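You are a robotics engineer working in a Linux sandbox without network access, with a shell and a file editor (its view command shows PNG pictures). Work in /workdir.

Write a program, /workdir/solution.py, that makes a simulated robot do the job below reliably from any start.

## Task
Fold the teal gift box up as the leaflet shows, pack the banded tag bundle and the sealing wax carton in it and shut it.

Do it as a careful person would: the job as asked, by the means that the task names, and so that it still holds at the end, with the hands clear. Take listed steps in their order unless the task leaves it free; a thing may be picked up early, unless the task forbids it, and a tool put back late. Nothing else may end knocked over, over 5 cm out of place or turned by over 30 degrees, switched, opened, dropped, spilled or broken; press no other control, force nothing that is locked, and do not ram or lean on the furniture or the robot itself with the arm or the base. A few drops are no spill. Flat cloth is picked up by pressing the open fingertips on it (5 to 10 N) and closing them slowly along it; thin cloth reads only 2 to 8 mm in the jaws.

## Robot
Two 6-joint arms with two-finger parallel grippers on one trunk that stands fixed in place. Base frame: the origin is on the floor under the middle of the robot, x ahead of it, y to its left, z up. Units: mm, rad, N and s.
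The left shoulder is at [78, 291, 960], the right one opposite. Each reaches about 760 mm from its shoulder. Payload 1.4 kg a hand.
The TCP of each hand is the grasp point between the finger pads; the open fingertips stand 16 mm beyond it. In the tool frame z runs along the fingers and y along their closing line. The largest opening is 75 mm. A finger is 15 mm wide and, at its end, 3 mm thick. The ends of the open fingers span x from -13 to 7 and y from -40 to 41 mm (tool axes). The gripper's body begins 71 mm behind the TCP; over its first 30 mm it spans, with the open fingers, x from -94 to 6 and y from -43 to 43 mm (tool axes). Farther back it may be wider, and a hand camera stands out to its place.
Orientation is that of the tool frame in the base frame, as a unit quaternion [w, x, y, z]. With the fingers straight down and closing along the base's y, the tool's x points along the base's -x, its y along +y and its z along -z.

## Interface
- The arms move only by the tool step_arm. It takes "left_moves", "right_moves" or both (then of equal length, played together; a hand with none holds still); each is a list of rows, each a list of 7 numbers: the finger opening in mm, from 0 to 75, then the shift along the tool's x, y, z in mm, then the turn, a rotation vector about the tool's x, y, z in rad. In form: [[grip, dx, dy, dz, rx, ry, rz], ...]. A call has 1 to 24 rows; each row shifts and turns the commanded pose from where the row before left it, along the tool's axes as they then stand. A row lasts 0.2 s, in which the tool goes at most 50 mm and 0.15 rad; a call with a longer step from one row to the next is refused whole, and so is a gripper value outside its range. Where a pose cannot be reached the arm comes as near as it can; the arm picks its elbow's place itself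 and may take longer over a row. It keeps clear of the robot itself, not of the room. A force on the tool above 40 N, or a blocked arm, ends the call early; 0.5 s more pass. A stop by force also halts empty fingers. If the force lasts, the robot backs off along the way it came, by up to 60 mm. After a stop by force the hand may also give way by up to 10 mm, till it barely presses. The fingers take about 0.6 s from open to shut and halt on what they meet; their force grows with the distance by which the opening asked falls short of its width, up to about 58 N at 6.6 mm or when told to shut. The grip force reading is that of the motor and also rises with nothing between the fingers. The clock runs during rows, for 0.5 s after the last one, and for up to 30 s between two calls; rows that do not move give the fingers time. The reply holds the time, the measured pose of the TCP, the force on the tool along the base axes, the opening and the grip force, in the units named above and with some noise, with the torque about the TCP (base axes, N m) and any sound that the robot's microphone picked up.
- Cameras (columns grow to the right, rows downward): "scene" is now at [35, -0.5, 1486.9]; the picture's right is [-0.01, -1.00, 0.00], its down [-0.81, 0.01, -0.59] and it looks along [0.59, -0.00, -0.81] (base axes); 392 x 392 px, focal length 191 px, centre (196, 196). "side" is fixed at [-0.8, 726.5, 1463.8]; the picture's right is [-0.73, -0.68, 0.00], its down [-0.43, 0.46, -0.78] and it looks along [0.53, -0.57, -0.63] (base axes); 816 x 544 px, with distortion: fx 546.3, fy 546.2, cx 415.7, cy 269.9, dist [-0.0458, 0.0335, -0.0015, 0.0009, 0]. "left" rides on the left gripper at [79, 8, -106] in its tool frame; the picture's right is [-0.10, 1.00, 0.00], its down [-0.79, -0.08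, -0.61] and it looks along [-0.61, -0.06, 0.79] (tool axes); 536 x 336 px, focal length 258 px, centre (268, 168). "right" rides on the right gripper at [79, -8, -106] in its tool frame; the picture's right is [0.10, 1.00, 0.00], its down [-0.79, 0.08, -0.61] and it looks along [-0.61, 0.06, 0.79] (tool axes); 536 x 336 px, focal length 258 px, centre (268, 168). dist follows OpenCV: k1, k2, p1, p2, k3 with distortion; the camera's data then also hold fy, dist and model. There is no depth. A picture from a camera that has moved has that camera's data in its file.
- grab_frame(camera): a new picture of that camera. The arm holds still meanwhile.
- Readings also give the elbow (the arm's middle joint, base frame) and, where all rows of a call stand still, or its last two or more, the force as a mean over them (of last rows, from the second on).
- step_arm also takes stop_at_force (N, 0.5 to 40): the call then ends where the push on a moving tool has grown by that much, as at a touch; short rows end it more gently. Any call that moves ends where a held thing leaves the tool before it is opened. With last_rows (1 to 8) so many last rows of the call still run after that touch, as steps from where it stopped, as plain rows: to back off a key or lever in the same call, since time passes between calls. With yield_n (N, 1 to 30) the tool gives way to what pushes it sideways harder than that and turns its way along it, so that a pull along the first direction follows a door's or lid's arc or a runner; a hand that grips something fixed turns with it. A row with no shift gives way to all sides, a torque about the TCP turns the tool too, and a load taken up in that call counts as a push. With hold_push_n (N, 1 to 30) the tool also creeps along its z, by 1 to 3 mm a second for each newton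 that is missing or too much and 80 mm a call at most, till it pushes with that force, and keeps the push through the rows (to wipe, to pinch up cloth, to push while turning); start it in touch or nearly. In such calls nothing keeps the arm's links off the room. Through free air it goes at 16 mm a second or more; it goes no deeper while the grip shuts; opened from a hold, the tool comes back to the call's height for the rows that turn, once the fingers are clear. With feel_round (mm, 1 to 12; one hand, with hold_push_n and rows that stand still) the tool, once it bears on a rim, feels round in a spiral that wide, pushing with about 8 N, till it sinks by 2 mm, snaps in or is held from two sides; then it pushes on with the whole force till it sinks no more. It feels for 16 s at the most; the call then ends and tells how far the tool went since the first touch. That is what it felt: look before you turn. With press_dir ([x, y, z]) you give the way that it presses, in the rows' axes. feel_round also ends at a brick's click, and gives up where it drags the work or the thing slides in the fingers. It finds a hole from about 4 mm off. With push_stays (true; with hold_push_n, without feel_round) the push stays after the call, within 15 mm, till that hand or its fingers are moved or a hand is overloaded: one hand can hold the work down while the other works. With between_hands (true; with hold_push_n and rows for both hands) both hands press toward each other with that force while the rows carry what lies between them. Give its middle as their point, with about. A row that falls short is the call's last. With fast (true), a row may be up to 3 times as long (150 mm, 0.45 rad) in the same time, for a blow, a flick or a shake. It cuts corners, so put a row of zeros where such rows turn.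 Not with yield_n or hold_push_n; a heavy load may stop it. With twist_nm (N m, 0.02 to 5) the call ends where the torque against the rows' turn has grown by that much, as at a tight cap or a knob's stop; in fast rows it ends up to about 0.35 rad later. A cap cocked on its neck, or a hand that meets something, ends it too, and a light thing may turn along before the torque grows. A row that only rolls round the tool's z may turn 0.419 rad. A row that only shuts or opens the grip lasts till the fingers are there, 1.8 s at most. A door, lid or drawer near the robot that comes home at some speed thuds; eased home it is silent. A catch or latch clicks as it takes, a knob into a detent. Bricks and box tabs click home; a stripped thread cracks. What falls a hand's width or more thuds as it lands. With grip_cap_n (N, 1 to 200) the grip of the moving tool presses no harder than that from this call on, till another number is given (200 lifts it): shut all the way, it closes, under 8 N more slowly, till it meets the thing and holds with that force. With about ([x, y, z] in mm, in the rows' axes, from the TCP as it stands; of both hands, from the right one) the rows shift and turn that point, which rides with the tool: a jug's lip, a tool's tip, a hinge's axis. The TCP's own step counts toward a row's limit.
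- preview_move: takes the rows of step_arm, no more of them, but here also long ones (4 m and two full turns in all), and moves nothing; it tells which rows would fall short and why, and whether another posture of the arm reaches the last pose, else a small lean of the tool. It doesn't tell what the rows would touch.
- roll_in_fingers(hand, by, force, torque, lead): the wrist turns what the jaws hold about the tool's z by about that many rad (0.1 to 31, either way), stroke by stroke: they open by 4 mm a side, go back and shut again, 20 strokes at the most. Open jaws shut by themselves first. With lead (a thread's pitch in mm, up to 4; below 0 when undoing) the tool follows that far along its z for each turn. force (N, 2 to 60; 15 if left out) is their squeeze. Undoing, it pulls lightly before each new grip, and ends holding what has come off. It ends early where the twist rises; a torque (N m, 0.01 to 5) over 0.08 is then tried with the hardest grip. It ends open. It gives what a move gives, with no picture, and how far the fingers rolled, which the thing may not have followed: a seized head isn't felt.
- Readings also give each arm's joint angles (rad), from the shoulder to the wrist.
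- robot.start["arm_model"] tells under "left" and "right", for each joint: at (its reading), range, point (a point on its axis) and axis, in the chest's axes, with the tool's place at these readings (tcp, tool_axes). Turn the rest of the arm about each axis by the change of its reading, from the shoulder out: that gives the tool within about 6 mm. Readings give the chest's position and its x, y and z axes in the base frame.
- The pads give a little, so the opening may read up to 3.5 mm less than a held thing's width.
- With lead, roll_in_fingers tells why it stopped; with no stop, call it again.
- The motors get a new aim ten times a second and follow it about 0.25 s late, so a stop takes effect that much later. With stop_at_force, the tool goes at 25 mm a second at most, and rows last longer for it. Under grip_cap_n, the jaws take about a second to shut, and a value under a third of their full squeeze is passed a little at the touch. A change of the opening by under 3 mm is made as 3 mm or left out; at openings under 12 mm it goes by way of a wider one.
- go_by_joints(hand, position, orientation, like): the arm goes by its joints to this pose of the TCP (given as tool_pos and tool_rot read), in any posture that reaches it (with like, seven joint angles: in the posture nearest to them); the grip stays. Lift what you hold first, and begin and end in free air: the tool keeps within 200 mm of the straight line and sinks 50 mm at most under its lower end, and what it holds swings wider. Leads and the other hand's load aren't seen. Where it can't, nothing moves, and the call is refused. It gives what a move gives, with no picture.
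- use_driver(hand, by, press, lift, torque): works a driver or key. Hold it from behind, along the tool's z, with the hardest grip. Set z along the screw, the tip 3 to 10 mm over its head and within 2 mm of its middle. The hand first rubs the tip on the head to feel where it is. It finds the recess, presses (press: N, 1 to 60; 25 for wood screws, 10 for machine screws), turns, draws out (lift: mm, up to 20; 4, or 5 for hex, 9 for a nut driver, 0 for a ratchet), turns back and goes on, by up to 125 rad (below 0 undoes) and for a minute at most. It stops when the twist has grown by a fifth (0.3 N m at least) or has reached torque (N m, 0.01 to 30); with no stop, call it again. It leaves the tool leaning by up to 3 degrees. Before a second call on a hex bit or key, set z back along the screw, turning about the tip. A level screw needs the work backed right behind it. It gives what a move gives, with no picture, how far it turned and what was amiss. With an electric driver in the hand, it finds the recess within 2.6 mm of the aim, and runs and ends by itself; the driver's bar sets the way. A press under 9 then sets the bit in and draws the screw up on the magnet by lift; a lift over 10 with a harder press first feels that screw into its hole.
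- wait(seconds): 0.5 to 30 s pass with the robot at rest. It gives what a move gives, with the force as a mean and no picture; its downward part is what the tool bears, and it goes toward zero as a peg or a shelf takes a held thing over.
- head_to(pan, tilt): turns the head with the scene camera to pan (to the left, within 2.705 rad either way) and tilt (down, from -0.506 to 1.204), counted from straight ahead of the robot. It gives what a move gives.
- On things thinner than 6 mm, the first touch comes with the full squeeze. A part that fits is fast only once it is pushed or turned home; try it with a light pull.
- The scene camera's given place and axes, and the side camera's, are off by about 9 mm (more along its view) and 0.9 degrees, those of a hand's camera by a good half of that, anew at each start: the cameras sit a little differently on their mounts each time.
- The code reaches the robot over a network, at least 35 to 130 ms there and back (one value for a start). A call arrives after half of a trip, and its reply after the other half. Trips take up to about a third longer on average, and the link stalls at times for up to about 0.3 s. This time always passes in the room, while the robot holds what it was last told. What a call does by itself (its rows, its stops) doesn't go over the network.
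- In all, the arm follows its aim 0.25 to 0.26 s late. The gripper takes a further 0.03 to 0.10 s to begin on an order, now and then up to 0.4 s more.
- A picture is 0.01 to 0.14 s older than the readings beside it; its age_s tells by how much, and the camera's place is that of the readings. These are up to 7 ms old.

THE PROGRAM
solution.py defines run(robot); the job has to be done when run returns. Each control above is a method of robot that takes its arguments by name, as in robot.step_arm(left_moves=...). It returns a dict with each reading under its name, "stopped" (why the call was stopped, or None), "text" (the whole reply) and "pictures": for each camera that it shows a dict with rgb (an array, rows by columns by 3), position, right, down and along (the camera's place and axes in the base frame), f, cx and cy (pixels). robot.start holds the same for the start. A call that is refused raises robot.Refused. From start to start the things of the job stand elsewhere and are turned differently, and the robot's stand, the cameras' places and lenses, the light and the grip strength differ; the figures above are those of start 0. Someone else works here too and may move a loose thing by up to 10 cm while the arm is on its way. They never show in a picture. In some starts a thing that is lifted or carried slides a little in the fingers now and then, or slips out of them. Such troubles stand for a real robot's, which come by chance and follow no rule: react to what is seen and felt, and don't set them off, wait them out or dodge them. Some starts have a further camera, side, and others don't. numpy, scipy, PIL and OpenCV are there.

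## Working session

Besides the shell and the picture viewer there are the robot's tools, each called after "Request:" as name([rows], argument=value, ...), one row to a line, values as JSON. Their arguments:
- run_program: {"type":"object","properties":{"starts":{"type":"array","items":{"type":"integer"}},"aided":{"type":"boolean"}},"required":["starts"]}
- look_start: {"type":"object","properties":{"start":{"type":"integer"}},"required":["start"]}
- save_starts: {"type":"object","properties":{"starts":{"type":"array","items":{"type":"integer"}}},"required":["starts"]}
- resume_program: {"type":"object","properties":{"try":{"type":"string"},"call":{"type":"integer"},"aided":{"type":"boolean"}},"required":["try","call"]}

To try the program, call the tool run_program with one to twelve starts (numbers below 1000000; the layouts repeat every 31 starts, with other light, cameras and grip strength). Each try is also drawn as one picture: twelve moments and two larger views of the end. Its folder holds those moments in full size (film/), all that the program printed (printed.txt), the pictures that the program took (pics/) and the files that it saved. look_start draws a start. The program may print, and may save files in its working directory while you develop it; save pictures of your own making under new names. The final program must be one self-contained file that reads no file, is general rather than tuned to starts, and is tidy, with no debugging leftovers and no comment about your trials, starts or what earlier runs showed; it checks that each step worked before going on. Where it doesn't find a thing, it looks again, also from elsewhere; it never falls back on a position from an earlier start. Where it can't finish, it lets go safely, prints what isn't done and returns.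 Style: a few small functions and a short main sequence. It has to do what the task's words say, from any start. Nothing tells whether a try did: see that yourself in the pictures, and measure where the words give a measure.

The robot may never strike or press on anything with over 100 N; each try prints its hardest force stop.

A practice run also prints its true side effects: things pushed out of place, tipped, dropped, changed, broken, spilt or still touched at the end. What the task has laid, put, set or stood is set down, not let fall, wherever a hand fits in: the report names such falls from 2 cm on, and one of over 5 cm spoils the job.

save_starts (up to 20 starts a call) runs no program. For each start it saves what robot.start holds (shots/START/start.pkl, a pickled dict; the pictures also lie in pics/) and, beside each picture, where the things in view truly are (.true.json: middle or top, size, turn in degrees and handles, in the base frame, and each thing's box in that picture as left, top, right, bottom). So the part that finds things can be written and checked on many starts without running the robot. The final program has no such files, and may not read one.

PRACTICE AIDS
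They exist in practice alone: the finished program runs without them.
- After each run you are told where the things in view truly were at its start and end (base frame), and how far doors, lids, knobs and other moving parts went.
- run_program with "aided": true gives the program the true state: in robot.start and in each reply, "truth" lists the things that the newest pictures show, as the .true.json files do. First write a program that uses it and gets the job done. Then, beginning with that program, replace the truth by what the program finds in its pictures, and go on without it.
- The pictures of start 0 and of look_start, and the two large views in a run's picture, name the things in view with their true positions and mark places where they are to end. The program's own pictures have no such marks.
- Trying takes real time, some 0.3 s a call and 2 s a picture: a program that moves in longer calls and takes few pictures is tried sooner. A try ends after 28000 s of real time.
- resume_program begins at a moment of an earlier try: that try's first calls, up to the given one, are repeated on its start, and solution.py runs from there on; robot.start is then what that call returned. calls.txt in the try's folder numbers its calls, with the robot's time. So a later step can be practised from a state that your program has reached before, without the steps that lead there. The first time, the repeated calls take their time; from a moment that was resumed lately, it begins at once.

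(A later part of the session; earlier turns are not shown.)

```bash
cd /workdir; cat src/a_geo.py src/b_box.py
```

```text
"""Fold the teal mailer box, pack the tag bundle and the wax carton in it, and shut it.

Lengths are in mm, angles in degrees unless they are joint angles or rotation vectors.
The box's frame lies on the table under the middle of its base: u (x) runs from the near
side to the far side, v (y) from the front wall to the lid, z up.
"""
from contextlib import suppress
from functools import lru_cache
from itertools import product

import cv2
import numpy as np
from numpy.linalg import inv, norm
from scipy.ndimage import binary_opening, distance_transform_edt, gaussian_filter, map_coordinates, maximum_filter

LEFT, RIGHT = 'left', 'right'
HANDS = (LEFT, RIGHT)
OTHER = {LEFT: RIGHT, RIGHT: LEFT}
TABLE = 750.


class Trouble(Exception):
    """A step that could not be done."""


# ---------------------------------------------------------------- geometry

def vec(*a):
    return np.array(a, float)


def rot(v):
    return cv2.Rodrigues(np.array(v, float))[0]


def rotvec(R):
    return cv2.Rodrigues(np.ascontiguousarray(R))[0].ravel()


def sin(a):
    return np.sin(np.radians(a))


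def cos(a):
    return np.cos(np.radians(a))


def spin(angles, axis):
    """Turns by any array of angles (rad) about one axis."""
    K, a = np.cross(np.eye(3), axis), np.asarray(angles)[..., None, None]
    return np.eye(3) + np.sin(a) * K + (1 - np.cos(a)) * (K @ K)


def pose(p=(0, 0, 0), R=np.eye(3)):
    T = np.zeros((*R.shape[:-2], 4, 4))
    T[..., :3, :3], T[..., :3, 3], T[..., 3, 3] = R, p, 1
    return T


def nudge(six):
    return pose(six[:3], rot(six[3:]))


def flat_pose(x, y, yaw, z=TABLE):
    return pose(np.stack(np.broadcast_arrays(x, y, z), -1), spin(np.radians(yaw), (0, 0, 1)))


def apply(T, points):
    points = np.asarray(points, float)
    if points.ndim == 1:
        return T[..., :3, :3] @ points + T[..., :3, 3]
    return points @ T[..., :3, :3].swapaxes(-1, -2) + T[..., None, :3, 3]


def leaning(lean, toward):
    """The turn that swings downward fingers by `lean` toward the heading `toward`."""
    return rot(np.radians(lean) * vec(sin(toward), -cos(toward), 0))


def hand_axes(closing, lean=0, toward=0, pitch=0):
    """Fingers down with the tool's y along the heading `closing`, pitched about that line, then leant."""
    down = rot((0, 0, np.radians(closing - 90))) @ np.diag([-1., 1, -1])
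    return leaning(lean, toward) @ down @ rot((0, np.radians(pitch), 0))


# ---------------------------------------------------------------- the arms

TIP = 16.
FINGERTIPS = (0, 0, TIP)
STICTION = vec(4, 10, 8, 6, 6, 5) / 1000        # rad by which each joint trails its aim
STIFFNESS = vec(80, 80, 80, 10, 10, 10)         # N m per rad
LOW = vec(-2.583, -1.536, .035, -1.536, .035, -2.059)
HIGH = vec(3.019, 2.059, 3.054, 1.536, 3.107, 2.059)
SIDE = {LEFT: 1, RIGHT: -1}
SHOULDER = {h: vec(60, 300 * SIDE[h], 960) for h in HANDS}
LINKS = np.array([(20, 0, 0), (0, 0, 264), (-60, 0, 245), (0, 0, 73.9), (0, 0, 0), (44, 0, 166.4)])


def chain(hand, q):
    """The place and axis of each joint, and the tool's pose. Like all that follows, it takes many postures at once."""
    axes = np.array([(0, 0, -SIDE[hand]), (0, 1, 0), (0, 1, 0), (0, 1, 0), (-SIDE[hand], 0, 0), (0, 0, -SIDE[hand])], float)
    p, R, places, lines = SHOULDER[hand] + 0 * q[..., :3], np.eye(3), [], []
    for j, (axis, link) in enumerate(zip(axes, LINKS)):
        R = R @ spin(q[..., j] - np.pi / 2 * (j == 4), axis)
        places.append(p)
        lines.append(R @ axis)
        p = p + R @ link
    return np.stack(places, -2), np.stack(lines, -2), pose(p, R)


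def forward(hand, q):
    return chain(hand, q)[2]


def backward(hand, T):
    """The joint angles for a pose of the tool."""
    wx, wy, wz = np.moveaxis(apply(T, -LINKS[5]) - SHOULDER[hand], -1, 0)
    heading = np.arctan2(wy, wx)
    M = np.moveaxis(spin(-heading, (0, 0, 1)) @ T[..., :3, :3], (-2, -1), (0, 1))
    pitch = np.arctan2(M[0, 2], M[2, 2]) % (2 * np.pi)
    x, z = np.hypot(wx, wy) - 20 - 73.9 * np.sin(pitch), wz - 73.9 * np.cos(pitch)
    upper, fore = 264, np.hypot(60, 245)
    bend = np.arccos(np.clip((x * x + z * z - upper ** 2 - fore ** 2) / (2 * upper * fore), -1, 1))
    shoulder = np.arctan2(x, z) - np.arctan2(fore * np.sin(bend), upper + fore * np.cos(bend))
    elbow = bend + np.arctan2(60, 245)
    return np.stack([-SIDE[hand] * heading, shoulder, elbow, pitch - shoulder - elbow,
                     np.pi / 2 + SIDE[hand] * np.arcsin(np.clip(M[1, 2], -1, 1)), -SIDE[hand] * np.arctan2(M[1, 0], M[1, 1])], -1)


def joint_room(q):
    """How far (rad) the joints are from their stops and the arm from being stretched out."""
    return np.minimum(np.minimum(q - LOW, HIGH - q).min(-1), (q[..., 2] - .5) / 2)


def turned(T, vectors):
    return (T[..., :3, :3] @ np.asarray(vectors, float)[..., None])[..., 0]


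def pushing(hand, q, point, force):
    """The joint angles to ask for so that a point of the tool, staying where it is at q, pushes with that force."""
    places, lines, T = chain(hand, q)
    levers = (turned(T, point) + T[..., :3, 3])[..., None, :] - places
    return q + (np.cross(lines, levers) * force[..., None, :]).sum(-1) / 1000 / STIFFNESS


def weight_torques(hand, q):
    """Roughly what the arm's weight asks of its joints (N m)."""
    places, lines, T = chain(hand, q)
    middles = np.stack([(places[..., 1, :] + places[..., 2, :]) / 2, (places[..., 2, :] + places[..., 3, :]) / 2,
                        places[..., 4, :], apply(T, (-44, 0, -71))], -2)
    borne = np.triu(np.tile(vec(1.2, 1, .5, .7) * .00981, (3, 1)))
    return -np.cross(lines[..., 1:4, :], borne @ middles - borne.sum(1)[:, None] * places[..., 1:4, :])[..., 2]


@lru_cache(None)
def hand_balls(opening, coarse=False):
    """Balls (x, y, z, radius) in the tool's frame that fill the hand and its camera."""
    balls = [(x, y, -86, 17) for x in (-79, -56, -33, -10) for y in (-28, 0, 28)]
    balls += [(-44, 0, z, 33) for z in (-115, -140, -166)] + [(x, 0, -115, 9) for x in range(0, 80, 15)] + [(88, 0, -117, 22)]
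    slices = ((14, -7, 3), (8, -12, 4), (0, -18, 5), (-10, -25, 7), (-22, -33, 10), (-35, -42, 16), (-48, -52, 20), (-62, -60, 20))
    for z, rear, thick in slices[::2] if coarse else slices:
        r = thick / 2 + .5
        for x, side in product(np.linspace(rear + r, 7.5 - r, 2 if coarse else max(2, int((7 - rear) / max(thick, 6)) + 1)), (-1, 1)):
            balls.append((x, side * (opening + thick) / 2, z, r))
    return np.array(balls, float)


def with_radii(points, radii):
    return np.concatenate([points, np.broadcast_to(radii, points.shape[:-1])[..., None]], -1)


def moved(T, balls):
    return with_radii(apply(T, balls[:, :3]), balls[:, 3])


def arm_balls(hand, q, opening, coarse=True):
    """Balls in the base frame that fill the whole arm: 7 for the upper arm, 9 for forearm and wrist, then the hand."""
    places, lines, T = chain(hand, q)
    _, shoulder, elbow, wrist, yaw, _ = np.moveaxis(places, -2, 0)
    along, across = (wrist - elbow) / np.hypot(60, 245), lines[..., 2, :]
    bent = elbow + 36 * along + 50 * np.cross(along, across)
    links = [a + (b - a) * t for a, b in ((shoulder, elbow), (bent, wrist)) for t in np.linspace(0, 1, 7)]
    links = np.stack([*links, wrist, yaw + 40 * np.cross(yaw - wrist, across) / 73.9], -2)
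    return np.concatenate([with_radii(links, [37] * 14 + [42, 36]), moved(T, hand_balls(round(opening), coarse))], -2)


def gap(a, b):
    """The least distance between two sets of balls."""
    squares = (a[..., :3] ** 2).sum(-1)[..., None] + (b[..., :3] ** 2).sum(-1)[..., None, :] - 2 * a[..., :3] @ b[..., :3].swapaxes(-1, -2)
    return (np.sqrt(abs(squares)) - a[..., :, None, 3] - b[..., None, :, 3]).min((-1, -2))


def body_room(hand, balls):
    """By how much an arm keeps more than the needed distance from the robot's platform and from itself."""
    x, y, z, r = np.moveaxis(balls[..., 14:, :], -1, 0)
    platform = norm(np.maximum([x - 156, abs(y) - 412, abs(z - 826) - 34], 0), axis=0) - r
    foot, hand_part = np.array([(*SHOULDER[hand][:2], z, 45) for z in (880, 920, 960)]), balls[..., 16:, :]
    return np.minimum(platform.min(-1) - 22, np.minimum(gap(hand_part, balls[..., :7, :]), gap(hand_part, foot)) - 20)


# ---------------------------------------------------------------- the blank

HALF = 1.4          # half the card's thickness
SET = .55           # the share of a fold that a crease keeps


def mirrored(outline):
    return [(-u, v) for u, v in outline][::-1]


def make_panels():
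    """For each panel: its parent, a point of its crease, the crease's direction and its outline, all lying flat."""
    def both(half):
        return half + mirrored(half)
    panels = {'base': (None, None, None, both([(94, -86.6), (94, 86.6)])),
              'front': ('base', (0, -86.6), (-1, 0), both([(95, -137.6), (95, -86.6)])),
              'top': ('front', (0, -137.6), (-1, 0), both([(91.5, -144.3), (91.5, -137.6)])),
              'inner': ('top', (0, -144.3), (-1, 0), both([(88, -192), (91, -144.3)])),
              'back': ('base', (0, 86.6), (1, 0), both([(94, 86.6), (94, 137.6)])),
              'lid': ('back', (0, 137.6), (1, 0), both([(89.6, 137.6), (89.6, 300.6)])),
              'flap': ('lid', (0, 300.6), (1, 0), both([(85, 300.6), (73, 343)]))}
    ear = [(98, 83.3), (143.3, 83.3), (143.3, 121), (133.5, 141.3), (98, 141.3)]
    wing = [(89.6, 144), (101, 148), (113, 159), (124, 175), (132.5, 192), (132.5, 277), (89.6, 294)]
    for side, s, put in (('far', 1, list), ('near', -1, mirrored)):
        panels[side] = ('base', (94 * s, 0), (0, -s), put([(94, -83.3), (145.2, -83.3), (145.2, 83.3), (94, 83.3)]))
        panels[side + ' front ear'] = (side, (0, -83.3), (-1, 0), put([(u, -v) for u, v in ear][::-1]))
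        panels[side + ' back ear'] = (side, (0, 83.3), (1, 0), put(ear))
        panels[side + ' wing'] = ('lid', (89.6 * s, 0), (0, -s), put(wing))
        panels[side + ' tab'] = ('inner', (0, -192), (-1, 0), put([(35, -195), (66, -195), (67.5, -192), (33.5, -192)]))
    return panels


PANELS = make_panels()
CREASES = [name for name in PANELS if name != 'base' and 'tab' not in name]


def panel_frames(angles):
    """For each panel the pose that takes its flat outline (at z = 0) to its place in the box's frame."""
    frames = {'base': pose((0, 0, HALF))}
    for name, (parent, point, axis, _) in PANELS.items():
        if parent:
            R, p = rot(np.radians(angles.get(name, 0)) * vec(*axis, 0)), vec(*point, 0)
            frames[name] = frames[parent] @ pose(p - R @ p, R)
    return frames


def lineage(name):
    return [] if name == 'base' else [name] + lineage(PANELS[name][0])


def raised(points, z=0.):
    return np.c_[np.asarray(points, float)[:, :2], np.full(len(points), z)]


def edge_lines(outline):
    corners = np.array(outline, float)
    runs = np.roll(corners, -1, 0) - corners
    normals = np.c_[runs[:, 1], -runs[:, 0]] / norm(runs, axis=1)[:, None]
    return normals.T, (corners * normals).sum(1)


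EDGES = {name: edge_lines(panel[3]) for name, panel in PANELS.items()}


def rim_samples(outline, step=5):
    """Points (u, v) along an outline, each with the outline's direction there and whether the card is cut there."""
    corners, samples = np.array(outline, float), []
    for a, b in zip(corners, np.roll(corners, -1, 0)):
        n, run = int(round(norm(b - a) / step)), (b - a) / norm(b - a)
        for point in a + (b - a) * (np.arange(n)[:, None] + .5) / n:
            beside = point + (run[1], -run[0])
            samples.append((*point, *run, not any((beside @ normals < levels).all() for normals, levels in EDGES.values())))
    return np.array(samples)


RIMS = {name: rim_samples(panel[3]) for name, panel in PANELS.items()}


def panel_gap(balls, frames, name):
    """The distance between some balls and a panel, in the box's frame."""
    local, (normals, levels) = (balls[..., :3] - frames[name][:3, 3]) @ frames[name][:3, :3], EDGES[name]
    beside = np.maximum((local[..., :2] @ normals - levels).max(-1), 0)
    return (np.hypot(beside, np.maximum(abs(local[..., 2]) - HALF, 0)) - balls[..., 3]).min(-1)


def box_gap(balls, frames, skip=()):
    return np.min([panel_gap(balls, frames, name) for name in ('base', *CREASES) if name not in skip], 0)
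```

```bash
cd /workdir; cat src/c_see.py
```

```text
# ---------------------------------------------------------------- seeing

def camera_pose(picture):
    return pose(picture['position'], rot(rotvec(np.array([picture['right'], picture['down'], picture['along']]).T)))


def project(picture, points):
    """Pixels of points that are given in the camera's frame."""
    return points[..., :2] / np.maximum(points[..., 2:], 5) * picture['f'] + [picture['cx'] - .5, picture['cy'] - .5]


def along_normals(image, pixels, normals, steps, outside):
    at = pixels[:, None] + steps[None, :, None] * normals[:, None]
    return map_coordinates(image, [at[..., 1], at[..., 0]], order=1, cval=outside)


def rim_in_picture(picture, points, directions):
    """Pixels of rim points, the rim's normals there, and how a shift of a point moves it along its normal."""
    pixels = project(picture, points)
    run = project(picture, points + directions) - pixels
    normals = np.c_[-run[:, 1], run[:, 0]] / (norm(run, axis=1)[:, None] + 1e-9)
    depth = np.maximum(points[:, 2:], 5)
    return pixels, normals, np.c_[normals, -(normals * points[:, :2]).sum(1)[:, None] / depth] * picture['f'] / depth


def robust_step(J, offsets, prior, pull, scale):
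    """One Gauss-Newton step that heeds outliers little; gives the step and its information matrix."""
    step = np.zeros(J.shape[1])
    for _ in range(4):
        weights = 1 / (1 + ((offsets - J @ step) / scale) ** 2) / (2 * scale) ** 2
        information = J.T @ (J * weights[:, None]) + prior
        step = np.linalg.solve(information, J.T @ (weights * offsets) - pull)
    return step, information


FINGER = np.array([(7.4, 56.8, -42.5), (7.4, 51.9, -30.5), (7.4, 46.7, -18.5), (7.4, 43.4, -6.5), (7.4, 41.6, 5.5), (7.4, 40, 13.5),
                   (7.4, 37.5, 13.5), (-3.5, 37.5, 13.5), (-11.2, 37.5, 5.5), (-20.4, 37.5, -6.5), (-28, 37.5, -18.5),
                   (-35.9, 37.5, -30.5), (-44.5, 37.5, -42.5)])


def find_mount(picture, hand):
    """Where a hand's camera truly sits on the tool, from the outline of the open fingers in its picture."""
    s = SIDE[hand]
    T = inv(pose((79.3, 7.3 * s, -106.2), rot(rotvec(np.array([[-.098 * s, -.788, -.608], [.995, -.077 * s, -.06 * s], [0, -.611, .792]])))))
    points, directions = [], []
    for side in (-1, 1):
        for a, b in zip(FINGER[:-1] * (1, side, 1), FINGER[1:] * (1, side, 1)):
            n = max(2, int(norm(b - a) / 2.5))
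            points += [a + (b - a) * (i + .5) / n for i in range(n)]
            directions += [(b - a) * side / norm(b - a)] * n
    green = cv2.GaussianBlur(picture['rgb'][..., 1].astype(np.float32), (0, 0), .7)
    prior, total = np.diag(vec(5, 5, 5, .008, .008, .008) ** -2), np.zeros(6)
    for reach in (24, 20, 14, 10, 7, 5, 3, 3):
        X = apply(T, points)
        pixels, normals, G = rim_in_picture(picture, X, directions @ T[:3, :3].T)
        steps = np.arange(-reach - 1, reach + 1.1, .25)
        shade = along_normals(green, pixels, normals, steps, np.nan)
        rise = np.nan_to_num(shade[:, 8:] - shade[:, :-8])
        contrast = rise / (np.nan_to_num(shade[:, :-8]) + 30)
        rise *= abs(np.arange(rise.shape[1]) - contrast.argmax(1)[:, None]) <= 8
        weights = np.maximum(rise - .5 * rise.max(1)[:, None], 0) + 1e-9
        offsets, ok = weights @ steps[4:-4] / weights.sum(1), contrast.max(1) > .2
        step, _ = robust_step(np.c_[G, np.cross(X, G)][ok], offsets[ok], prior, prior @ total, max(reach / 4, .6))
        total += step
        T = nudge(step) @ T
    return inv(T)


def tealness(rgb):
    r, g, b = cv2.split(cv2.GaussianBlur(rgb.astype(np.float32), (0, 0), .6))
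    return (np.minimum(g, 1.15 * b) - r) / (g + 25), (g + b) / 2 - r


def first_hit(frames, points):
    """For the ray through each point, at what share of the way to it each panel is met; inf where it is not."""
    met = np.full((len(frames), len(points)), np.inf)
    for i, (name, M) in enumerate(frames.items()):
        rays, eye, (normals, levels) = points @ M[:3, :3], -M[:3, 3] @ M[:3, :3], EDGES[name]
        for z in (-HALF, HALF):
            share = (z - eye[2]) / (rays[:, 2] + 1e-9)
            inside = ((eye[:2] + share[:, None] * rays[:, :2]) @ normals < levels + .3).all(1) & (share > 0)
            met[i] = np.where(inside, np.minimum(met[i], share), met[i])
    return met


def visible_rim(picture, T, angles, wanted=PANELS):
    """Where a camera sees teal end (T: box to camera): points, the rim's directions, and the panels' numbers."""
    frames, parts = {name: T @ F for name, F in panel_frames(angles).items()}, []
    for i, (name, M) in enumerate(frames.items()):
        if name in wanted:
            rim, face = RIMS[name], np.sign(-M[:3, 3] @ M[:3, 2])
            X = apply(M, raised(rim, face * HALF))
            facing = -((rim[:, [3, 2]] * (1, -1)) @ M[:3, :2].T * X).sum(1) / norm(X, axis=1)
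            parts.append(np.c_[X, face * rim[:, 2:4] @ M[:3, :2].T, np.full(len(X), i), facing, rim[:, 4], abs(M[:3, 3] @ M[:3, 2]) / norm(X, axis=1)])
    rim = np.vstack(parts)
    pixels, (height, width) = project(picture, rim[:, :3]), picture['teal'].shape
    rim = rim[(rim[:, 2] > 30) & (pixels > 4).all(1) & (pixels < (width - 5, height - 5)).all(1) & (rim[:, 9] * picture['f'] > .08 * rim[:, 2])]
    X, directions, panels = rim[:, :3], rim[:, 3:6], rim[:, 6].astype(int)
    pixels, normals, _ = rim_in_picture(picture, X, directions)
    thick = 2 * HALF * np.maximum(rim[:, 7], 0) * picture['f'] / X[:, 2]
    past = np.c_[normals * (thick[:, None] + 3) / picture['f'], np.zeros(len(X))] * X[:, 2:]
    before, beyond = np.split(first_hit(frames, np.vstack([X, X + past])), 2, axis=1)
    before[panels, np.arange(len(X))] = np.inf
    ok = (before.min(0) > 1 - 3 / X[:, 2]) & (np.isinf(beyond.min(0)) | (rim[:, 8] * thick > 1.5))
    ok &= np.isfinite(along_normals(picture['teal'], pixels, normals, vec(-3, 0, 3), np.nan)).all(1)
    return X[ok], directions[ok], panels[ok]


def teal_ends(picture, pixels, normals, reach):
    """How far along each normal the teal ends; nan where it does not."""
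    steps = np.arange(-reach - 3, reach + 3.1, .5)
    teal, blue = (along_normals(picture[key], pixels, normals, steps, np.nan) for key in ('teal', 'blue'))
    a, b, c = (blue[:, i:i - 12 or None] - blue[:, i + 4:i - 8] for i in (3, 4, 5))
    within, after = teal[:, 1:-11], np.minimum(np.minimum(teal[:, 8:-4], teal[:, 10:-2]), teal[:, 12:])
    hit = (b >= a) & (b > c) & (b > .35 * blue[:, 1:-11]) & (within > .14) & (after < .35 * within)
    offsets = np.where(hit, steps[6:-6] + .25 * (c - a) / np.where(hit, 2 * b - a - c, 1), np.inf)
    offsets = offsets[np.arange(len(offsets)), abs(offsets).argmin(1)]
    return np.where(np.isfinite(offsets), offsets, np.nan)


CARRIES = np.array([[crease in lineage(name) for crease in CREASES] for name in PANELS])


class Fit:
    """Fits the box to one picture. z holds a nudge of its pose in the camera's frame, then the changes of the angles."""

    def __init__(self, picture, T, angles, spread):
        self.picture, self.T, self.angles, self.spread, self.prior = picture, T, angles, spread, inv(spread)

    def state(self, z):
        return nudge(z[:6]) @ self.T, dict(zip(CREASES, self.angles + z[6:]))

    def agreement(self, z, wanted=PANELS):
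        """How many rim points are met, and how many should be in view."""
        X, directions, _ = visible_rim(self.picture, *self.state(z), wanted)
        pixels, normals, _ = rim_in_picture(self.picture, X, directions)
        return np.nansum(np.exp(-(teal_ends(self.picture, pixels, normals, 3) / 1.8) ** 2)) if len(X) else 0, len(X)

    def score(self, z, wanted=PANELS):
        met, seen = self.agreement(z, wanted)
        return met - .4 * seen - .5 * z @ self.prior @ z

    def refine(self, z, reaches):
        """Draws the rim to the nearest ends of teal within a shrinking reach; gives z and its information matrix."""
        information = self.prior
        for reach in reaches:
            T, angles = self.state(z)
            X, directions, panels = visible_rim(self.picture, T, angles)
            if len(X) < 10:
                break
            pixels, normals, G = rim_in_picture(self.picture, X, directions)
            J, frames = np.c_[G, np.cross(X - z[:3], G), CARRIES[panels]], panel_frames(angles)
            for i, name in enumerate(CREASES):
                M, (_, point, axis, _) = T @ frames[name], PANELS[name]
                J[:, 6 + i] *= np.radians((X - apply(M, (*point, 0))) @ np.cross(np.eye(3), M[:3, :2] @ axis).T * G).sum(1)
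            offsets = teal_ends(self.picture, pixels, normals, reach)
            ok = np.isfinite(offsets)
            step, information = robust_step(J[ok], offsets[ok], self.prior, self.prior @ z, max(reach / 4, .7))
            z = z + step
        return z, information

    def scan(self, z):
        """Tries each doubtful crease at all its likely angles."""
        for i, name in enumerate(CREASES):
            spread, unit = np.sqrt(self.spread[6 + i, 6 + i]), np.arange(len(z)) == 6 + i
            if spread > 2.5:
                carried = [other for other in PANELS if name in lineage(other)]
                trials = np.r_[z[6 + i], np.linspace(-2.8, 2.8, min(int(3 * spread), 45)) * spread]
                z = max((np.where(unit, max(turn, -self.angles[i]), z) for turn in trials), key=lambda t: self.score(t, carried))
        return z

    def solve(self):
        """The best z of up to a few beginnings, with its information matrix."""
        X = visible_rim(self.picture, *self.state(np.zeros(len(self.spread))))[0]
        X = X if len(X) else self.T[None, :3, 3]
        moves = np.array([np.c_[np.eye(3), np.cross(np.eye(3), p).T] * self.picture['f'] / max(p[2], 60) for p in X[::10]])[:, :2]
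        reach = np.clip(2.5 * np.sqrt((moves @ self.spread[:6, :6] * moves).sum(2).max(1)).mean(), 8, 50)
        reaches, root, chance, found = [int(r) for r in np.geomspace(reach, 4, 6)], np.linalg.cholesky(self.spread), np.random.default_rng(0), []
        for attempt in range(5):
            z = self.refine(root @ chance.normal(size=len(root)) * (attempt > 0), reaches)[0]
            found.append(self.refine(self.scan(z), (6, 4, 3, 3)))
            met, seen = self.agreement(found[-1][0])
            if met > .72 * seen:
                break
        return max(found, key=lambda fit: self.score(fit[0]))


class Belief:
    """A Kalman filter over the errors of both arms and of the scene camera, the box's place and its creases' angles."""
    ARM = {LEFT: 0, RIGHT: 27}
    SCENE, PLACE, ANGLE = 54, 60, 63
    LOCAL = [1.2] * 3 + [.005] * 3

    def __init__(self, mounts):
        arm = [.035] * 6 + [.003, .003, .008] + [2] * 3 + [.015] * 3 + [3] * 3 + [.008] * 3 + self.LOCAL
        spread = vec(*arm, *arm, 7, 7, 12, .015, .015, .015, 100, 100, 30, *[.3] * len(CREASES))
        self.x, self.P, self.mounts = np.zeros(len(spread)), np.diag(spread ** 2), mounts

    def errors(self, hand, x=None):
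        """An arm's joint offsets, sag, tool error (with what is peculiar to this posture) and base error."""
        e = (self.x if x is None else x)[self.ARM[hand]:]
        sag = np.eye(3, 6, 1) * e[6:9, None]
        return e[:6], sag, nudge(e[9:15] + e[21:27]), pose(SHOULDER[hand]) @ nudge(e[15:21]) @ pose(-SHOULDER[hand])

    def tool(self, hand, q, x=None):
        """Where the tool truly is at these joint readings."""
        offsets, sag, tool, base = self.errors(hand, x)
        return base @ forward(hand, q + offsets + weight_torques(hand, q) @ sag) @ tool

    def joints(self, hand, T):
        """The joint readings at which the tool truly has that pose."""
        offsets, sag, tool, base = self.errors(hand)
        q = backward(hand, inv(base) @ T @ inv(tool)) - offsets
        return q - weight_torques(hand, q) @ sag

    def camera(self, picture, x=None):
        x = self.x if x is None else x
        if picture['name'] == 'scene':
            return camera_pose(picture) @ nudge(x[self.SCENE:self.PLACE])
        return self.tool(picture['name'], picture['joints'], x) @ self.mounts[picture['name']]

    @property
    def place(self):
        return self.x[self.PLACE:self.ANGLE]

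    def box(self, x=None):
        return flat_pose(*(self.x if x is None else x)[self.PLACE:self.ANGLE])

    def angles(self):
        return dict(zip(CREASES, self.x[self.ANGLE:]))

    def doubt(self, name):
        return np.sqrt(self.P.diagonal()[self.ANGLE + CREASES.index(name)])

    def assume(self, first, values, spreads):
        for i, (value, spread) in enumerate(zip(values, spreads), first):
            self.P[i, :] = self.P[:, i] = 0
            self.x[i], self.P[i, i] = value, spread ** 2

    def expect(self, name, angle, spread):
        self.assume(self.ANGLE + CREASES.index(name), [angle], [spread])

    def new_posture(self, hand):
        self.assume(self.ARM[hand] + 21, np.zeros(6), self.LOCAL)

    def unsettle(self, shift, turn):
        """The box may have moved by about so much, and its creases may have crept."""
        loose = np.arange(self.PLACE, len(self.x))
        self.P[loose, loose] += vec(shift, shift, turn, *[.012 * abs(a) + .1 for a in self.x[self.ANGLE:]]) ** 2

    def learn(self, measure, value, spread):
        """Takes in that measure(x) is about `value`."""
        now = measure(self.x)
        H = np.array([(measure(self.x + 1e-4 * unit) - now) / 1e-4 for unit in np.eye(len(self.x))])
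        gain = self.P @ H / (H @ self.P @ H + spread ** 2)
        self.x, self.P = self.x + gain * (value - now), self.P - np.outer(gain, H @ self.P)

    def see(self, picture):
        """Takes in a picture if the box in it is about as believed, and tells whether it was."""
        T = inv(self.camera(picture)) @ self.box()

        def change(x):
            D = inv(self.camera(picture, x)) @ self.box(x) @ inv(T)
            return np.r_[D[:3, 3], rotvec(D[:3, :3] * 1.) if abs(D[:3, :3] - np.eye(3)).max() > 1e-3 else (D[2, 1], D[0, 2], D[1, 0]), (x - self.x)[self.ANGLE:]]

        A = np.array([change(self.x + 1e-4 * unit) / 1e-4 for unit in np.eye(len(self.x))]).T
        spread = A @ self.P @ A.T + np.diag(vec(.3, .3, .4, .0012, .0012, .002, *[.01] * len(CREASES)) ** 2)
        fit = Fit(picture, T, self.x[self.ANGLE:], spread)
        z, information = fit.solve()
        met, seen = fit.agreement(z)
        if met < max(12, .5 * seen):
            return False
        gain = self.P @ A.T @ fit.prior
        x = self.x + gain @ z
        self.x, self.P = x + gain @ (A @ (x - self.x) - change(x)), self.P - gain @ (spread - inv(information)) @ gain.T
        return True
```

```bash
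cd /workdir; cat src/d_move.py src/e_find.py
```

```text
# ---------------------------------------------------------------- moving

APART = 45          # mm that the arms keep between them


class Aim:
    """A point of the tool at a place, with the tool's axes, its opening and the force it pushes with.

    `pace` is in mm a row. `grip` is the opening to ask for where the jaws are to press on something.
    """

    def __init__(self, place, axes, opening, point=FINGERTIPS, push=(0, 0, 0), pace=40, grip=None):
        self.place, self.axes, self.opening, self.grip = vec(*place), axes, opening, grip
        self.point, self.push, self.pace = vec(*point), vec(*push), pace

    def tool(self):
        return pose(self.place - self.axes @ self.point, self.axes)

    def order(self):
        return self.opening if self.grip is None else self.grip

    def balls(self, coarse=False):
        return moved(self.tool(), hand_balls(round(self.opening), coarse))

    def but(self, **changes):
        return Aim(**{**vars(self), **changes})

    def shifted(self, *by):
        return self.but(place=self.place + by)

    def eased(self, *by):
        """The same without a push, and perhaps shifted."""
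        return self.but(place=self.place + (by or 0), push=(0, 0, 0), pace=30)

    def seen_from(self, frame):
        return self.but(place=apply(frame, self.place), axes=frame[:3, :3] @ self.axes, push=frame[:3, :3] @ self.push)


def still(aim, rows):
    """Keeps an aim up for some rows, stirring a little against the joints' friction."""
    return [aim.shifted(0, 0, .3 * (i % 2)) for i in range(rows)]


class Arm:
    """Turns wanted joint angles into rows, allowing for the joints' friction and give."""

    def __init__(self, hand):
        self.hand, self.slack, self.bias = hand, np.zeros(6), np.zeros(6)

    def read(self, reply):
        w, *axis = vec(*reply[self.hand + '_tool_rot'])
        turn = 2 * np.arctan2(norm(axis), w) * vec(*axis) / max(norm(axis), 1e-9)
        self.measured = pose(reply[self.hand + '_tool_pos'], rot(turn))
        self.q, self.width = backward(self.hand, self.measured), reply[self.hand + '_gripper_width']

    def start_afresh(self):
        self.wanted, self.command, self.push = self.q, self.measured, np.zeros(3)

    def bearable(self, q, point, push):
        """As much of a push as the arm can keep up between calls without counting as blocked."""
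        lead = forward(self.hand, pushing(self.hand, q, point, push)) - forward(self.hand, q)
        return push * min(1, 82 / max(norm(lead[:3, 3]), 1))

    def command_for(self, q, point, push):
        self.slack = np.clip(self.slack + (q - self.wanted) / .002, -1, 1)
        self.wanted, self.push = q, push
        return forward(self.hand, pushing(self.hand, q, point, push) + STICTION * self.slack + self.bias)

    def rows_needed(self, command, speed):
        D = inv(self.command) @ command
        return int(max(norm(D[:3, 3]) / 49, norm(rotvec(D[:3, :3])) / .148) / speed) + 1

    def rows_to(self, command, count):
        rows = []
        for left in range(count, 0, -1):
            D = inv(self.command) @ command
            row = np.r_[np.round(D[:3, 3] / left, 1), np.round(rotvec(D[:3, :3]) / left, 3)]
            self.command = self.command @ nudge(row)
            rows.append([float(self.opening), *map(float, row)])
        return rows


class Rig:
    """The robot, with what is known of it and of the box."""

    def __init__(self, robot):
        self.robot, self.arms, self.heard, self.table = robot, {h: Arm(h) for h in HANDS}, '', None
        pictures = robot.start['pictures']
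        self.take(robot.start)
        for arm in self.arms.values():
            arm.start_afresh()
            arm.opening = 75
        self.given_mounts = {h: inv(self.arms[h].measured) @ camera_pose(pictures[h]) for h in HANDS}
        self.belief = Belief({h: find_mount(pictures[h], h) for h in HANDS})

    def take(self, reply):
        self.reply = reply
        for arm in self.arms.values():
            arm.read(reply)

    def tool(self, hand):
        return self.belief.tool(hand, self.arms[hand].q)

    def aimed(self, hand):
        return self.belief.tool(hand, self.arms[hand].wanted)

    def send(self, rows, options):
        """Runs rows; tells whether all were done."""
        total = len(next(iter(rows.values())))
        for i in range(0, total, 24):
            self.take(self.robot.step_arm(**{h + '_moves': r[i:i + 24] for h, r in rows.items()}, **options))
            self.heard += str(self.reply.get('heard') or '')
            short = [h for h in rows if self.reply['stopped'] or any(key.startswith(h + ' hand') for key in self.reply)]
            if short:
                for h in short if i + 24 >= total else rows:
                    self.arms[h].start_afresh()
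                return False
        return True

    def play(self, path, **options):
        """Runs a list of {hand: (joints, opening, point, push)}; tells whether all of it was done."""
        rows = {h: [] for h in path[0]}
        for i, moment in enumerate(path):
            pause, commands = i == len(path) - 1 or max(map(len, rows.values())) > 21, {}
            for h, (q, opening, point, push) in moment.items():
                arm = self.arms[h]
                arm.opening = np.clip(opening, 0, 75)
                commands[h] = arm.command_for(q, point, arm.bearable(q, point, push) if pause else push)
            count = max(self.arms[h].rows_needed(commands[h], 2 if options.get('fast') else 1) for h in rows)
            rows = {h: rows[h] + self.arms[h].rows_to(commands[h], count) for h in rows}
            if pause:
                if not self.send(rows, options):
                    return False
                rows = {h: [] for h in rows}
        return True

    def go(self, ways, frame=None, **options):
        """Takes each hand straight through its list of aims, both in step. Aims are in the box's frame unless another is given."""
        frame = self.belief.box() if frame is None else frame
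        now, path = {h: (self.aimed(h), self.arms[h].push) for h in ways}, []
        for aims in zip(*ways.values()):
            legs, count = {}, 1
            for h, aim in zip(ways, aims):
                aim, (T, push) = aim.seen_from(frame), now[h]
                start, turn = apply(T, aim.point), rotvec(aim.axes @ T[:3, :3].T)
                count = max(count, norm(aim.place - start) / aim.pace, norm(aim.tool()[:3, 3] - T[:3, 3]) / 40,
                            norm(turn) / min(.12, aim.pace / 250), norm(aim.push - push) / 6)
                legs[h], now[h] = (aim, start, T[:3, :3], turn, push), (aim.tool(), aim.push)
            for t in np.linspace(0, 1, int(np.ceil(count - 1e-3)) + 1)[1:]:
                path.append({h: (self.belief.joints(h, aim.but(place=start + t * (aim.place - start), axes=rot(t * turn) @ R).tool()),
                                 aim.order(), aim.point, push + t * (aim.push - push))
                             for h, (aim, start, R, turn, push) in legs.items()})
        return self.play(path, **options)

    def off_aim(self, hand, aim):
        """By how much the hand's point lies beyond an aim, in the box's frame."""
        return apply(inv(self.belief.box()) @ self.tool(hand), aim.point) - aim.place

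    def touched(self, hand, height):
        """Takes in that a fingertip rests on something so high above the table."""
        arm = self.arms[hand]
        corners = [(x, side * (arm.width / 2 + thick), TIP) for x in (-8, 7) for side in (-1, 1) for thick in (0, 3)]

        def lowest(x):
            return apply(self.belief.tool(hand, arm.q, x), corners)[:, 2].min() - TABLE
        if abs(lowest(self.belief.x) - height) < 12:
            self.belief.learn(lowest, height, 1)

    def settle(self, hand):
        """Learns from a rest in free air by how much the arm misses its aim."""
        arm = self.arms[hand]
        arm.bias = np.clip(arm.bias + .5 * (arm.wanted - arm.q), -.012, .012)

    def reachable_above(self, hand, T, height):
        """Joint angles with the fingertips above those of T, leant outward as far as the wrist needs."""
        tips = apply(T, FINGERTIPS)
        tips[2] = max(tips[2], TABLE + height)
        out = tips - SHOULDER[hand]
        heading, best = np.degrees(np.arctan2(out[1], out[0])), None
        for lean in (*range(0, 61, 5), *range(-5, -31, -5)):
            q = self.belief.joints(hand, Aim(tips, leaning(lean, heading) @ T[:3, :3], 0).tool())
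            if best is None or joint_room(q) > joint_room(best):
                best = q
            if joint_room(q) > .06:
                break
        return best

    def between(self, hand, start, goal):
        """Joint angles from one posture to another, never lower than the line between both ends."""
        ends = [apply(forward(hand, q), FINGERTIPS) for q in (start, goal)]
        way = []
        for t in np.linspace(0, 1, int(max(abs(goal - start).max() / .2, norm(ends[1] - ends[0]) / 50)) + 2)[1:]:
            q = start + t * (goal - start)
            T = forward(hand, q)
            sunk = (1 - t) * ends[0][2] + t * ends[1][2] - apply(T, FINGERTIPS)[2]
            higher = backward(hand, pose((0, 0, sunk)) @ T)
            way.append(higher if sunk > 1 and joint_room(higher) > .02 else q)
        return way

    def commanded_balls(self, hand):
        arm = self.arms[hand]
        return arm_balls(hand, backward(hand, arm.command), arm.opening)

    def route(self, hand, goal, opening):
        """A way to those joint angles that keeps clear of the robot, the other arm and the box."""
        start, other = self.arms[hand].wanted, self.commanded_balls(OTHER[hand])
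        frames, to_box, best = panel_frames(self.belief.angles()), inv(self.belief.box()), (-np.inf, None)

        def room(q):
            balls, own = arm_balls(hand, q, opening), moved(to_box @ self.belief.tool(hand, q), hand_balls(round(opening), True))
            return min(body_room(hand, balls), gap(balls, other) - APART, box_gap(own, frames) - 8)

        def aside(q, swing, up):
            return self.reachable_above(hand, pose((0, 0, up)) @ self.belief.tool(hand, q - vec(swing, 0, 0, 0, 0, 0)), 0)

        enough = min(room(start), room(goal), 0) - 1
        for swing, up in ((0, 0), (.25, 0), (0, 80), (.5, 40), (.25, 150), (.8, 100), (.5, 220)):
            stops = [start, aside(start, swing, up), aside(goal, swing, up), goal] if swing or up else [start, goal]
            way = [q for a, b in zip(stops, stops[1:]) for q in self.between(hand, a, b)]
            least = min(map(room, way))
            if least > best[0] and min(map(joint_room, way)) > -.02:
                best = (least, way)
            if best[0] > enough:
                break
        return best[1] or [goal]

    def rise(self, hand, height):
        """Lifts a hand straight up if its fingertips are lower than that."""
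        if apply(self.aimed(hand), FINGERTIPS)[2] < TABLE + height - 3:
            T = self.belief.tool(hand, self.reachable_above(hand, self.aimed(hand), height))
            self.go({hand: [Aim(apply(T, FINGERTIPS), T[:3, :3], self.arms[hand].opening)]}, pose())

    def travel(self, hand, aim, height=80, frame=None, gently=False):
        """Takes a hand over the top of the box to rest above an aim."""
        frame = self.belief.box() if frame is None else frame
        goal = self.reachable_above(hand, frame @ aim.tool(), height)
        self.belief.new_posture(hand)
        for _ in range(3):
            self.rise(hand, min(height, 80))
            way = self.route(hand, goal, aim.opening)
            if self.play([{hand: (q, aim.order(), FINGERTIPS, np.zeros(3))} for q in way + way[-1:]], fast=not gently):
                return self.settle(hand)
            self.rise(hand, 130)
        raise Trouble(f'the {hand} arm cannot get through')

    def park(self, *hands):
        for h in hands:
            out = 50 if h == LEFT else -35
            aim = Aim(SHOULDER[h] + (290 * cos(out), 290 * sin(out), -20), hand_axes(90 + out, 20, out), 75)
            if norm(self.aimed(h)[:3, 3] - aim.tool()[:3, 3]) > 30:
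                self.travel(h, aim, 190, pose())

    def picture(self, camera):
        picture = dict(self.robot.grab_frame(camera=camera)['pictures'][camera], name=camera)
        if camera in HANDS:
            picture['joints'] = backward(camera, camera_pose(picture) @ inv(self.given_mounts[camera]))
        picture['arms'] = {h: (arm.q, arm.width) for h, arm in self.arms.items()}
        return self.prepared(picture)

    def prepared(self, picture):
        """Adds to a picture how teal each pixel is, with nan where the robot's own arms may be."""
        hidden, to_camera = np.zeros(picture['rgb'].shape[:2], np.uint8), inv(self.belief.camera(picture))
        for h, (q, width) in picture['arms'].items():
            balls = moved(to_camera @ self.belief.tool(h, q) @ inv(forward(h, q)), arm_balls(h, q, width, False))
            for ball in balls[balls[:, 2] > 50 + balls[:, 3]]:
                radius = (ball[3] + (1.5 if h == picture['name'] else 8)) * picture['f'] * norm(ball[:3]) / ball[2] ** 2
                cv2.circle(hidden, tuple(int(v) for v in project(picture, ball[:3])), int(radius) + 1, 1, -1)
        if picture['name'] in HANDS:
            hidden[int(project(picture, apply(inv(self.belief.mounts[picture['name']]), (8, 0, -63)))[1]):] = 1
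        else:
            platform = apply(to_camera, [(x, y, 860) for x, y in ((160, 416), (160, -416), (0, -416), (0, 416))])
            cv2.fillConvexPoly(hidden, project(picture, platform).astype(np.int32), 1)
        picture['teal'], picture['blue'] = tealness(picture['rgb'])
        picture['teal'][hidden > 0] = np.nan
        return picture

    def look(self, camera, picture=None):
        """Updates the belief from one picture; tells whether the box was seen as believed."""
        return self.belief.see(picture or self.picture(camera))


# ---------------------------------------------------------------- finding things

def seen_at(rig, picture, image, points, outside=np.nan):
    """The values of an image at the pixels that show these points of the base frame."""
    pixels = project(picture, apply(inv(rig.belief.camera(picture)), points))
    return map_coordinates(image, [pixels[..., 1], pixels[..., 0]], order=1, cval=outside)


def best_place(rig, picture, image, inner, outers, *ranges):
    """The (x, y, yaw) at which an image is higher at the inner points than at any group of outer ones, with that contrast."""
    shifts, best = raised(list(product(*ranges[:2])), TABLE), (-np.inf, None)
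    for yaw in ranges[2]:
        inside, *outside = (seen_at(rig, picture, image, shifts[:, None] + apply(flat_pose(0, 0, yaw, 0), points), 0).mean(1)
                            for points in (inner, *outers))
        scores = inside - (np.mean(outside, 0) + np.max(outside, 0)) / 2
        if scores.max() > best[0]:
            best = (scores.max(), vec(*shifts[scores.argmax(), :2], yaw))
    return best


def around(middle, reach, steps):
    return [m + np.arange(-(r // step), r // step + 1) * step for m, r, step in zip(middle, reach, steps)]


def find_box(rig, picture, middle, reach):
    """Searches a scene picture for the box, folded as it is believed to be."""
    frames = panel_frames(rig.belief.angles())
    inner = np.vstack([apply(frames[name], raised(.85 * rim[::8, :2] + .15 * rim[:, :2].mean(0))) for name, rim in RIMS.items()])
    T = inv(rig.belief.camera(picture)) @ flat_pose(*middle)
    ring = raised([(u, v) for u in range(-190, 191, 18) for v in range(-240, 391, 18)])
    met = [np.isfinite(first_hit({name: T @ F for name, F in frames.items()}, apply(T, ring + (*step, 0))).min(0))
           for step in ((0, 0), (28, 0), (-28, 0), (0, 28), (0, -28))]
    teal = np.where(np.isnan(picture['teal']), .4, picture['teal'] > .14)
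    contrast, place = best_place(rig, picture, teal, inner, [ring[~met[0] & np.any(met[1:], 0)]], *around(middle, reach, (14, 14, 6)))
    if contrast > .35:
        rig.belief.assume(Belief.PLACE, place, (14, 14, 4))
    return contrast > .35 and rig.look('scene', picture)


def search(rig, middle, reach):
    """Takes both arms out of the way and finds the box with the scene camera; gives the picture."""
    rig.park(*HANDS)
    for pan, tilt in ((None, None), (.3, 1.), (-.1, .85)):
        if pan is not None:
            rig.take(rig.robot.head_to(pan=pan, tilt=tilt))
        picture = rig.picture('scene')
        if find_box(rig, picture, middle, reach):
            return picture
    raise Trouble('the box cannot be found')


def sight(rig, hand, shift=3, turn=1.5):
    """Looks at the box, which may have moved a little. Tells whether that hand saw it; if not, it was found from afar."""
    for more in (1, 5):
        rig.belief.unsettle(shift * more, turn * more)
        if rig.look(hand):
            return True
    search(rig, rig.belief.place.copy(), (112, 112, 36))
    return False


class Table:
    """Where the table's near edge runs and where its top is free, from a scene picture of the flat blank."""
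    CELL, CORNER, SHAPE = 5, vec(100, -600), (160, 280)

    def __init__(self, rig, picture):
        cells = raised(self.CORNER + self.CELL * np.indices(self.SHAPE).reshape(2, -1).T, TABLE)
        r, g, b, teal = (seen_at(rig, picture, image, cells).reshape(self.SHAPE)
                         for image in (*cv2.split(picture['rgb'].astype(np.float32)), picture['teal']))
        blank = np.zeros(self.SHAPE, np.uint8)
        for _, _, _, outline in PANELS.values():
            cv2.fillConvexPoly(blank, np.round(self.index(apply(rig.belief.box(), raised(outline)))[:, ::-1]).astype(np.int32), 1)
        away, yellow = distance_transform_edt(blank == 0) * self.CELL, (2 * g - r - b) / (r + g + 20)
        usual = np.nanpercentile(yellow[(away > 15) & (away < 60) & (teal < 0)], 70)
        self.bare = (teal < .05) & ((yellow > .55 * usual) | (np.minimum(r, g) > 246))
        self.edge = self.near_edge(binary_opening(self.bare, np.ones((4, 4))), away > 15)
        taken = ~self.bare & (away > 15) & np.isfinite(teal) & (self.inside(cells).reshape(self.SHAPE) > 12)
        self.free = distance_transform_edt(~binary_opening(taken, np.ones((3, 3)))) * self.CELL

    def index(self, points):
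        return (points[..., :2] - self.CORNER) / self.CELL

    def near_edge(self, bare, uncovered):
        """The line x = a + b y on which most columns of the map begin to be table."""
        first, columns = bare.argmax(0), np.arange(self.SHAPE[1])
        ok = bare.any(0) & uncovered[np.maximum(first - 1, 0), columns]
        x, y = (self.CORNER + self.CELL * np.c_[first, columns][ok]).T
        lines = product(np.arange(120, 500, 3), np.linspace(-.25, .25, 51))
        return max(lines, key=lambda line: (abs(x - line[0] - line[1] * y) < 6).sum())

    def inside(self, points):
        """How far points lie beyond the near edge."""
        return points[..., 0] - self.edge[0] - self.edge[1] * points[..., 1] - 8

    def room(self, points):
        """How far points lie from other things."""
        return map_coordinates(self.free, np.moveaxis(self.index(points), -1, 0), order=1, mode='nearest')
```

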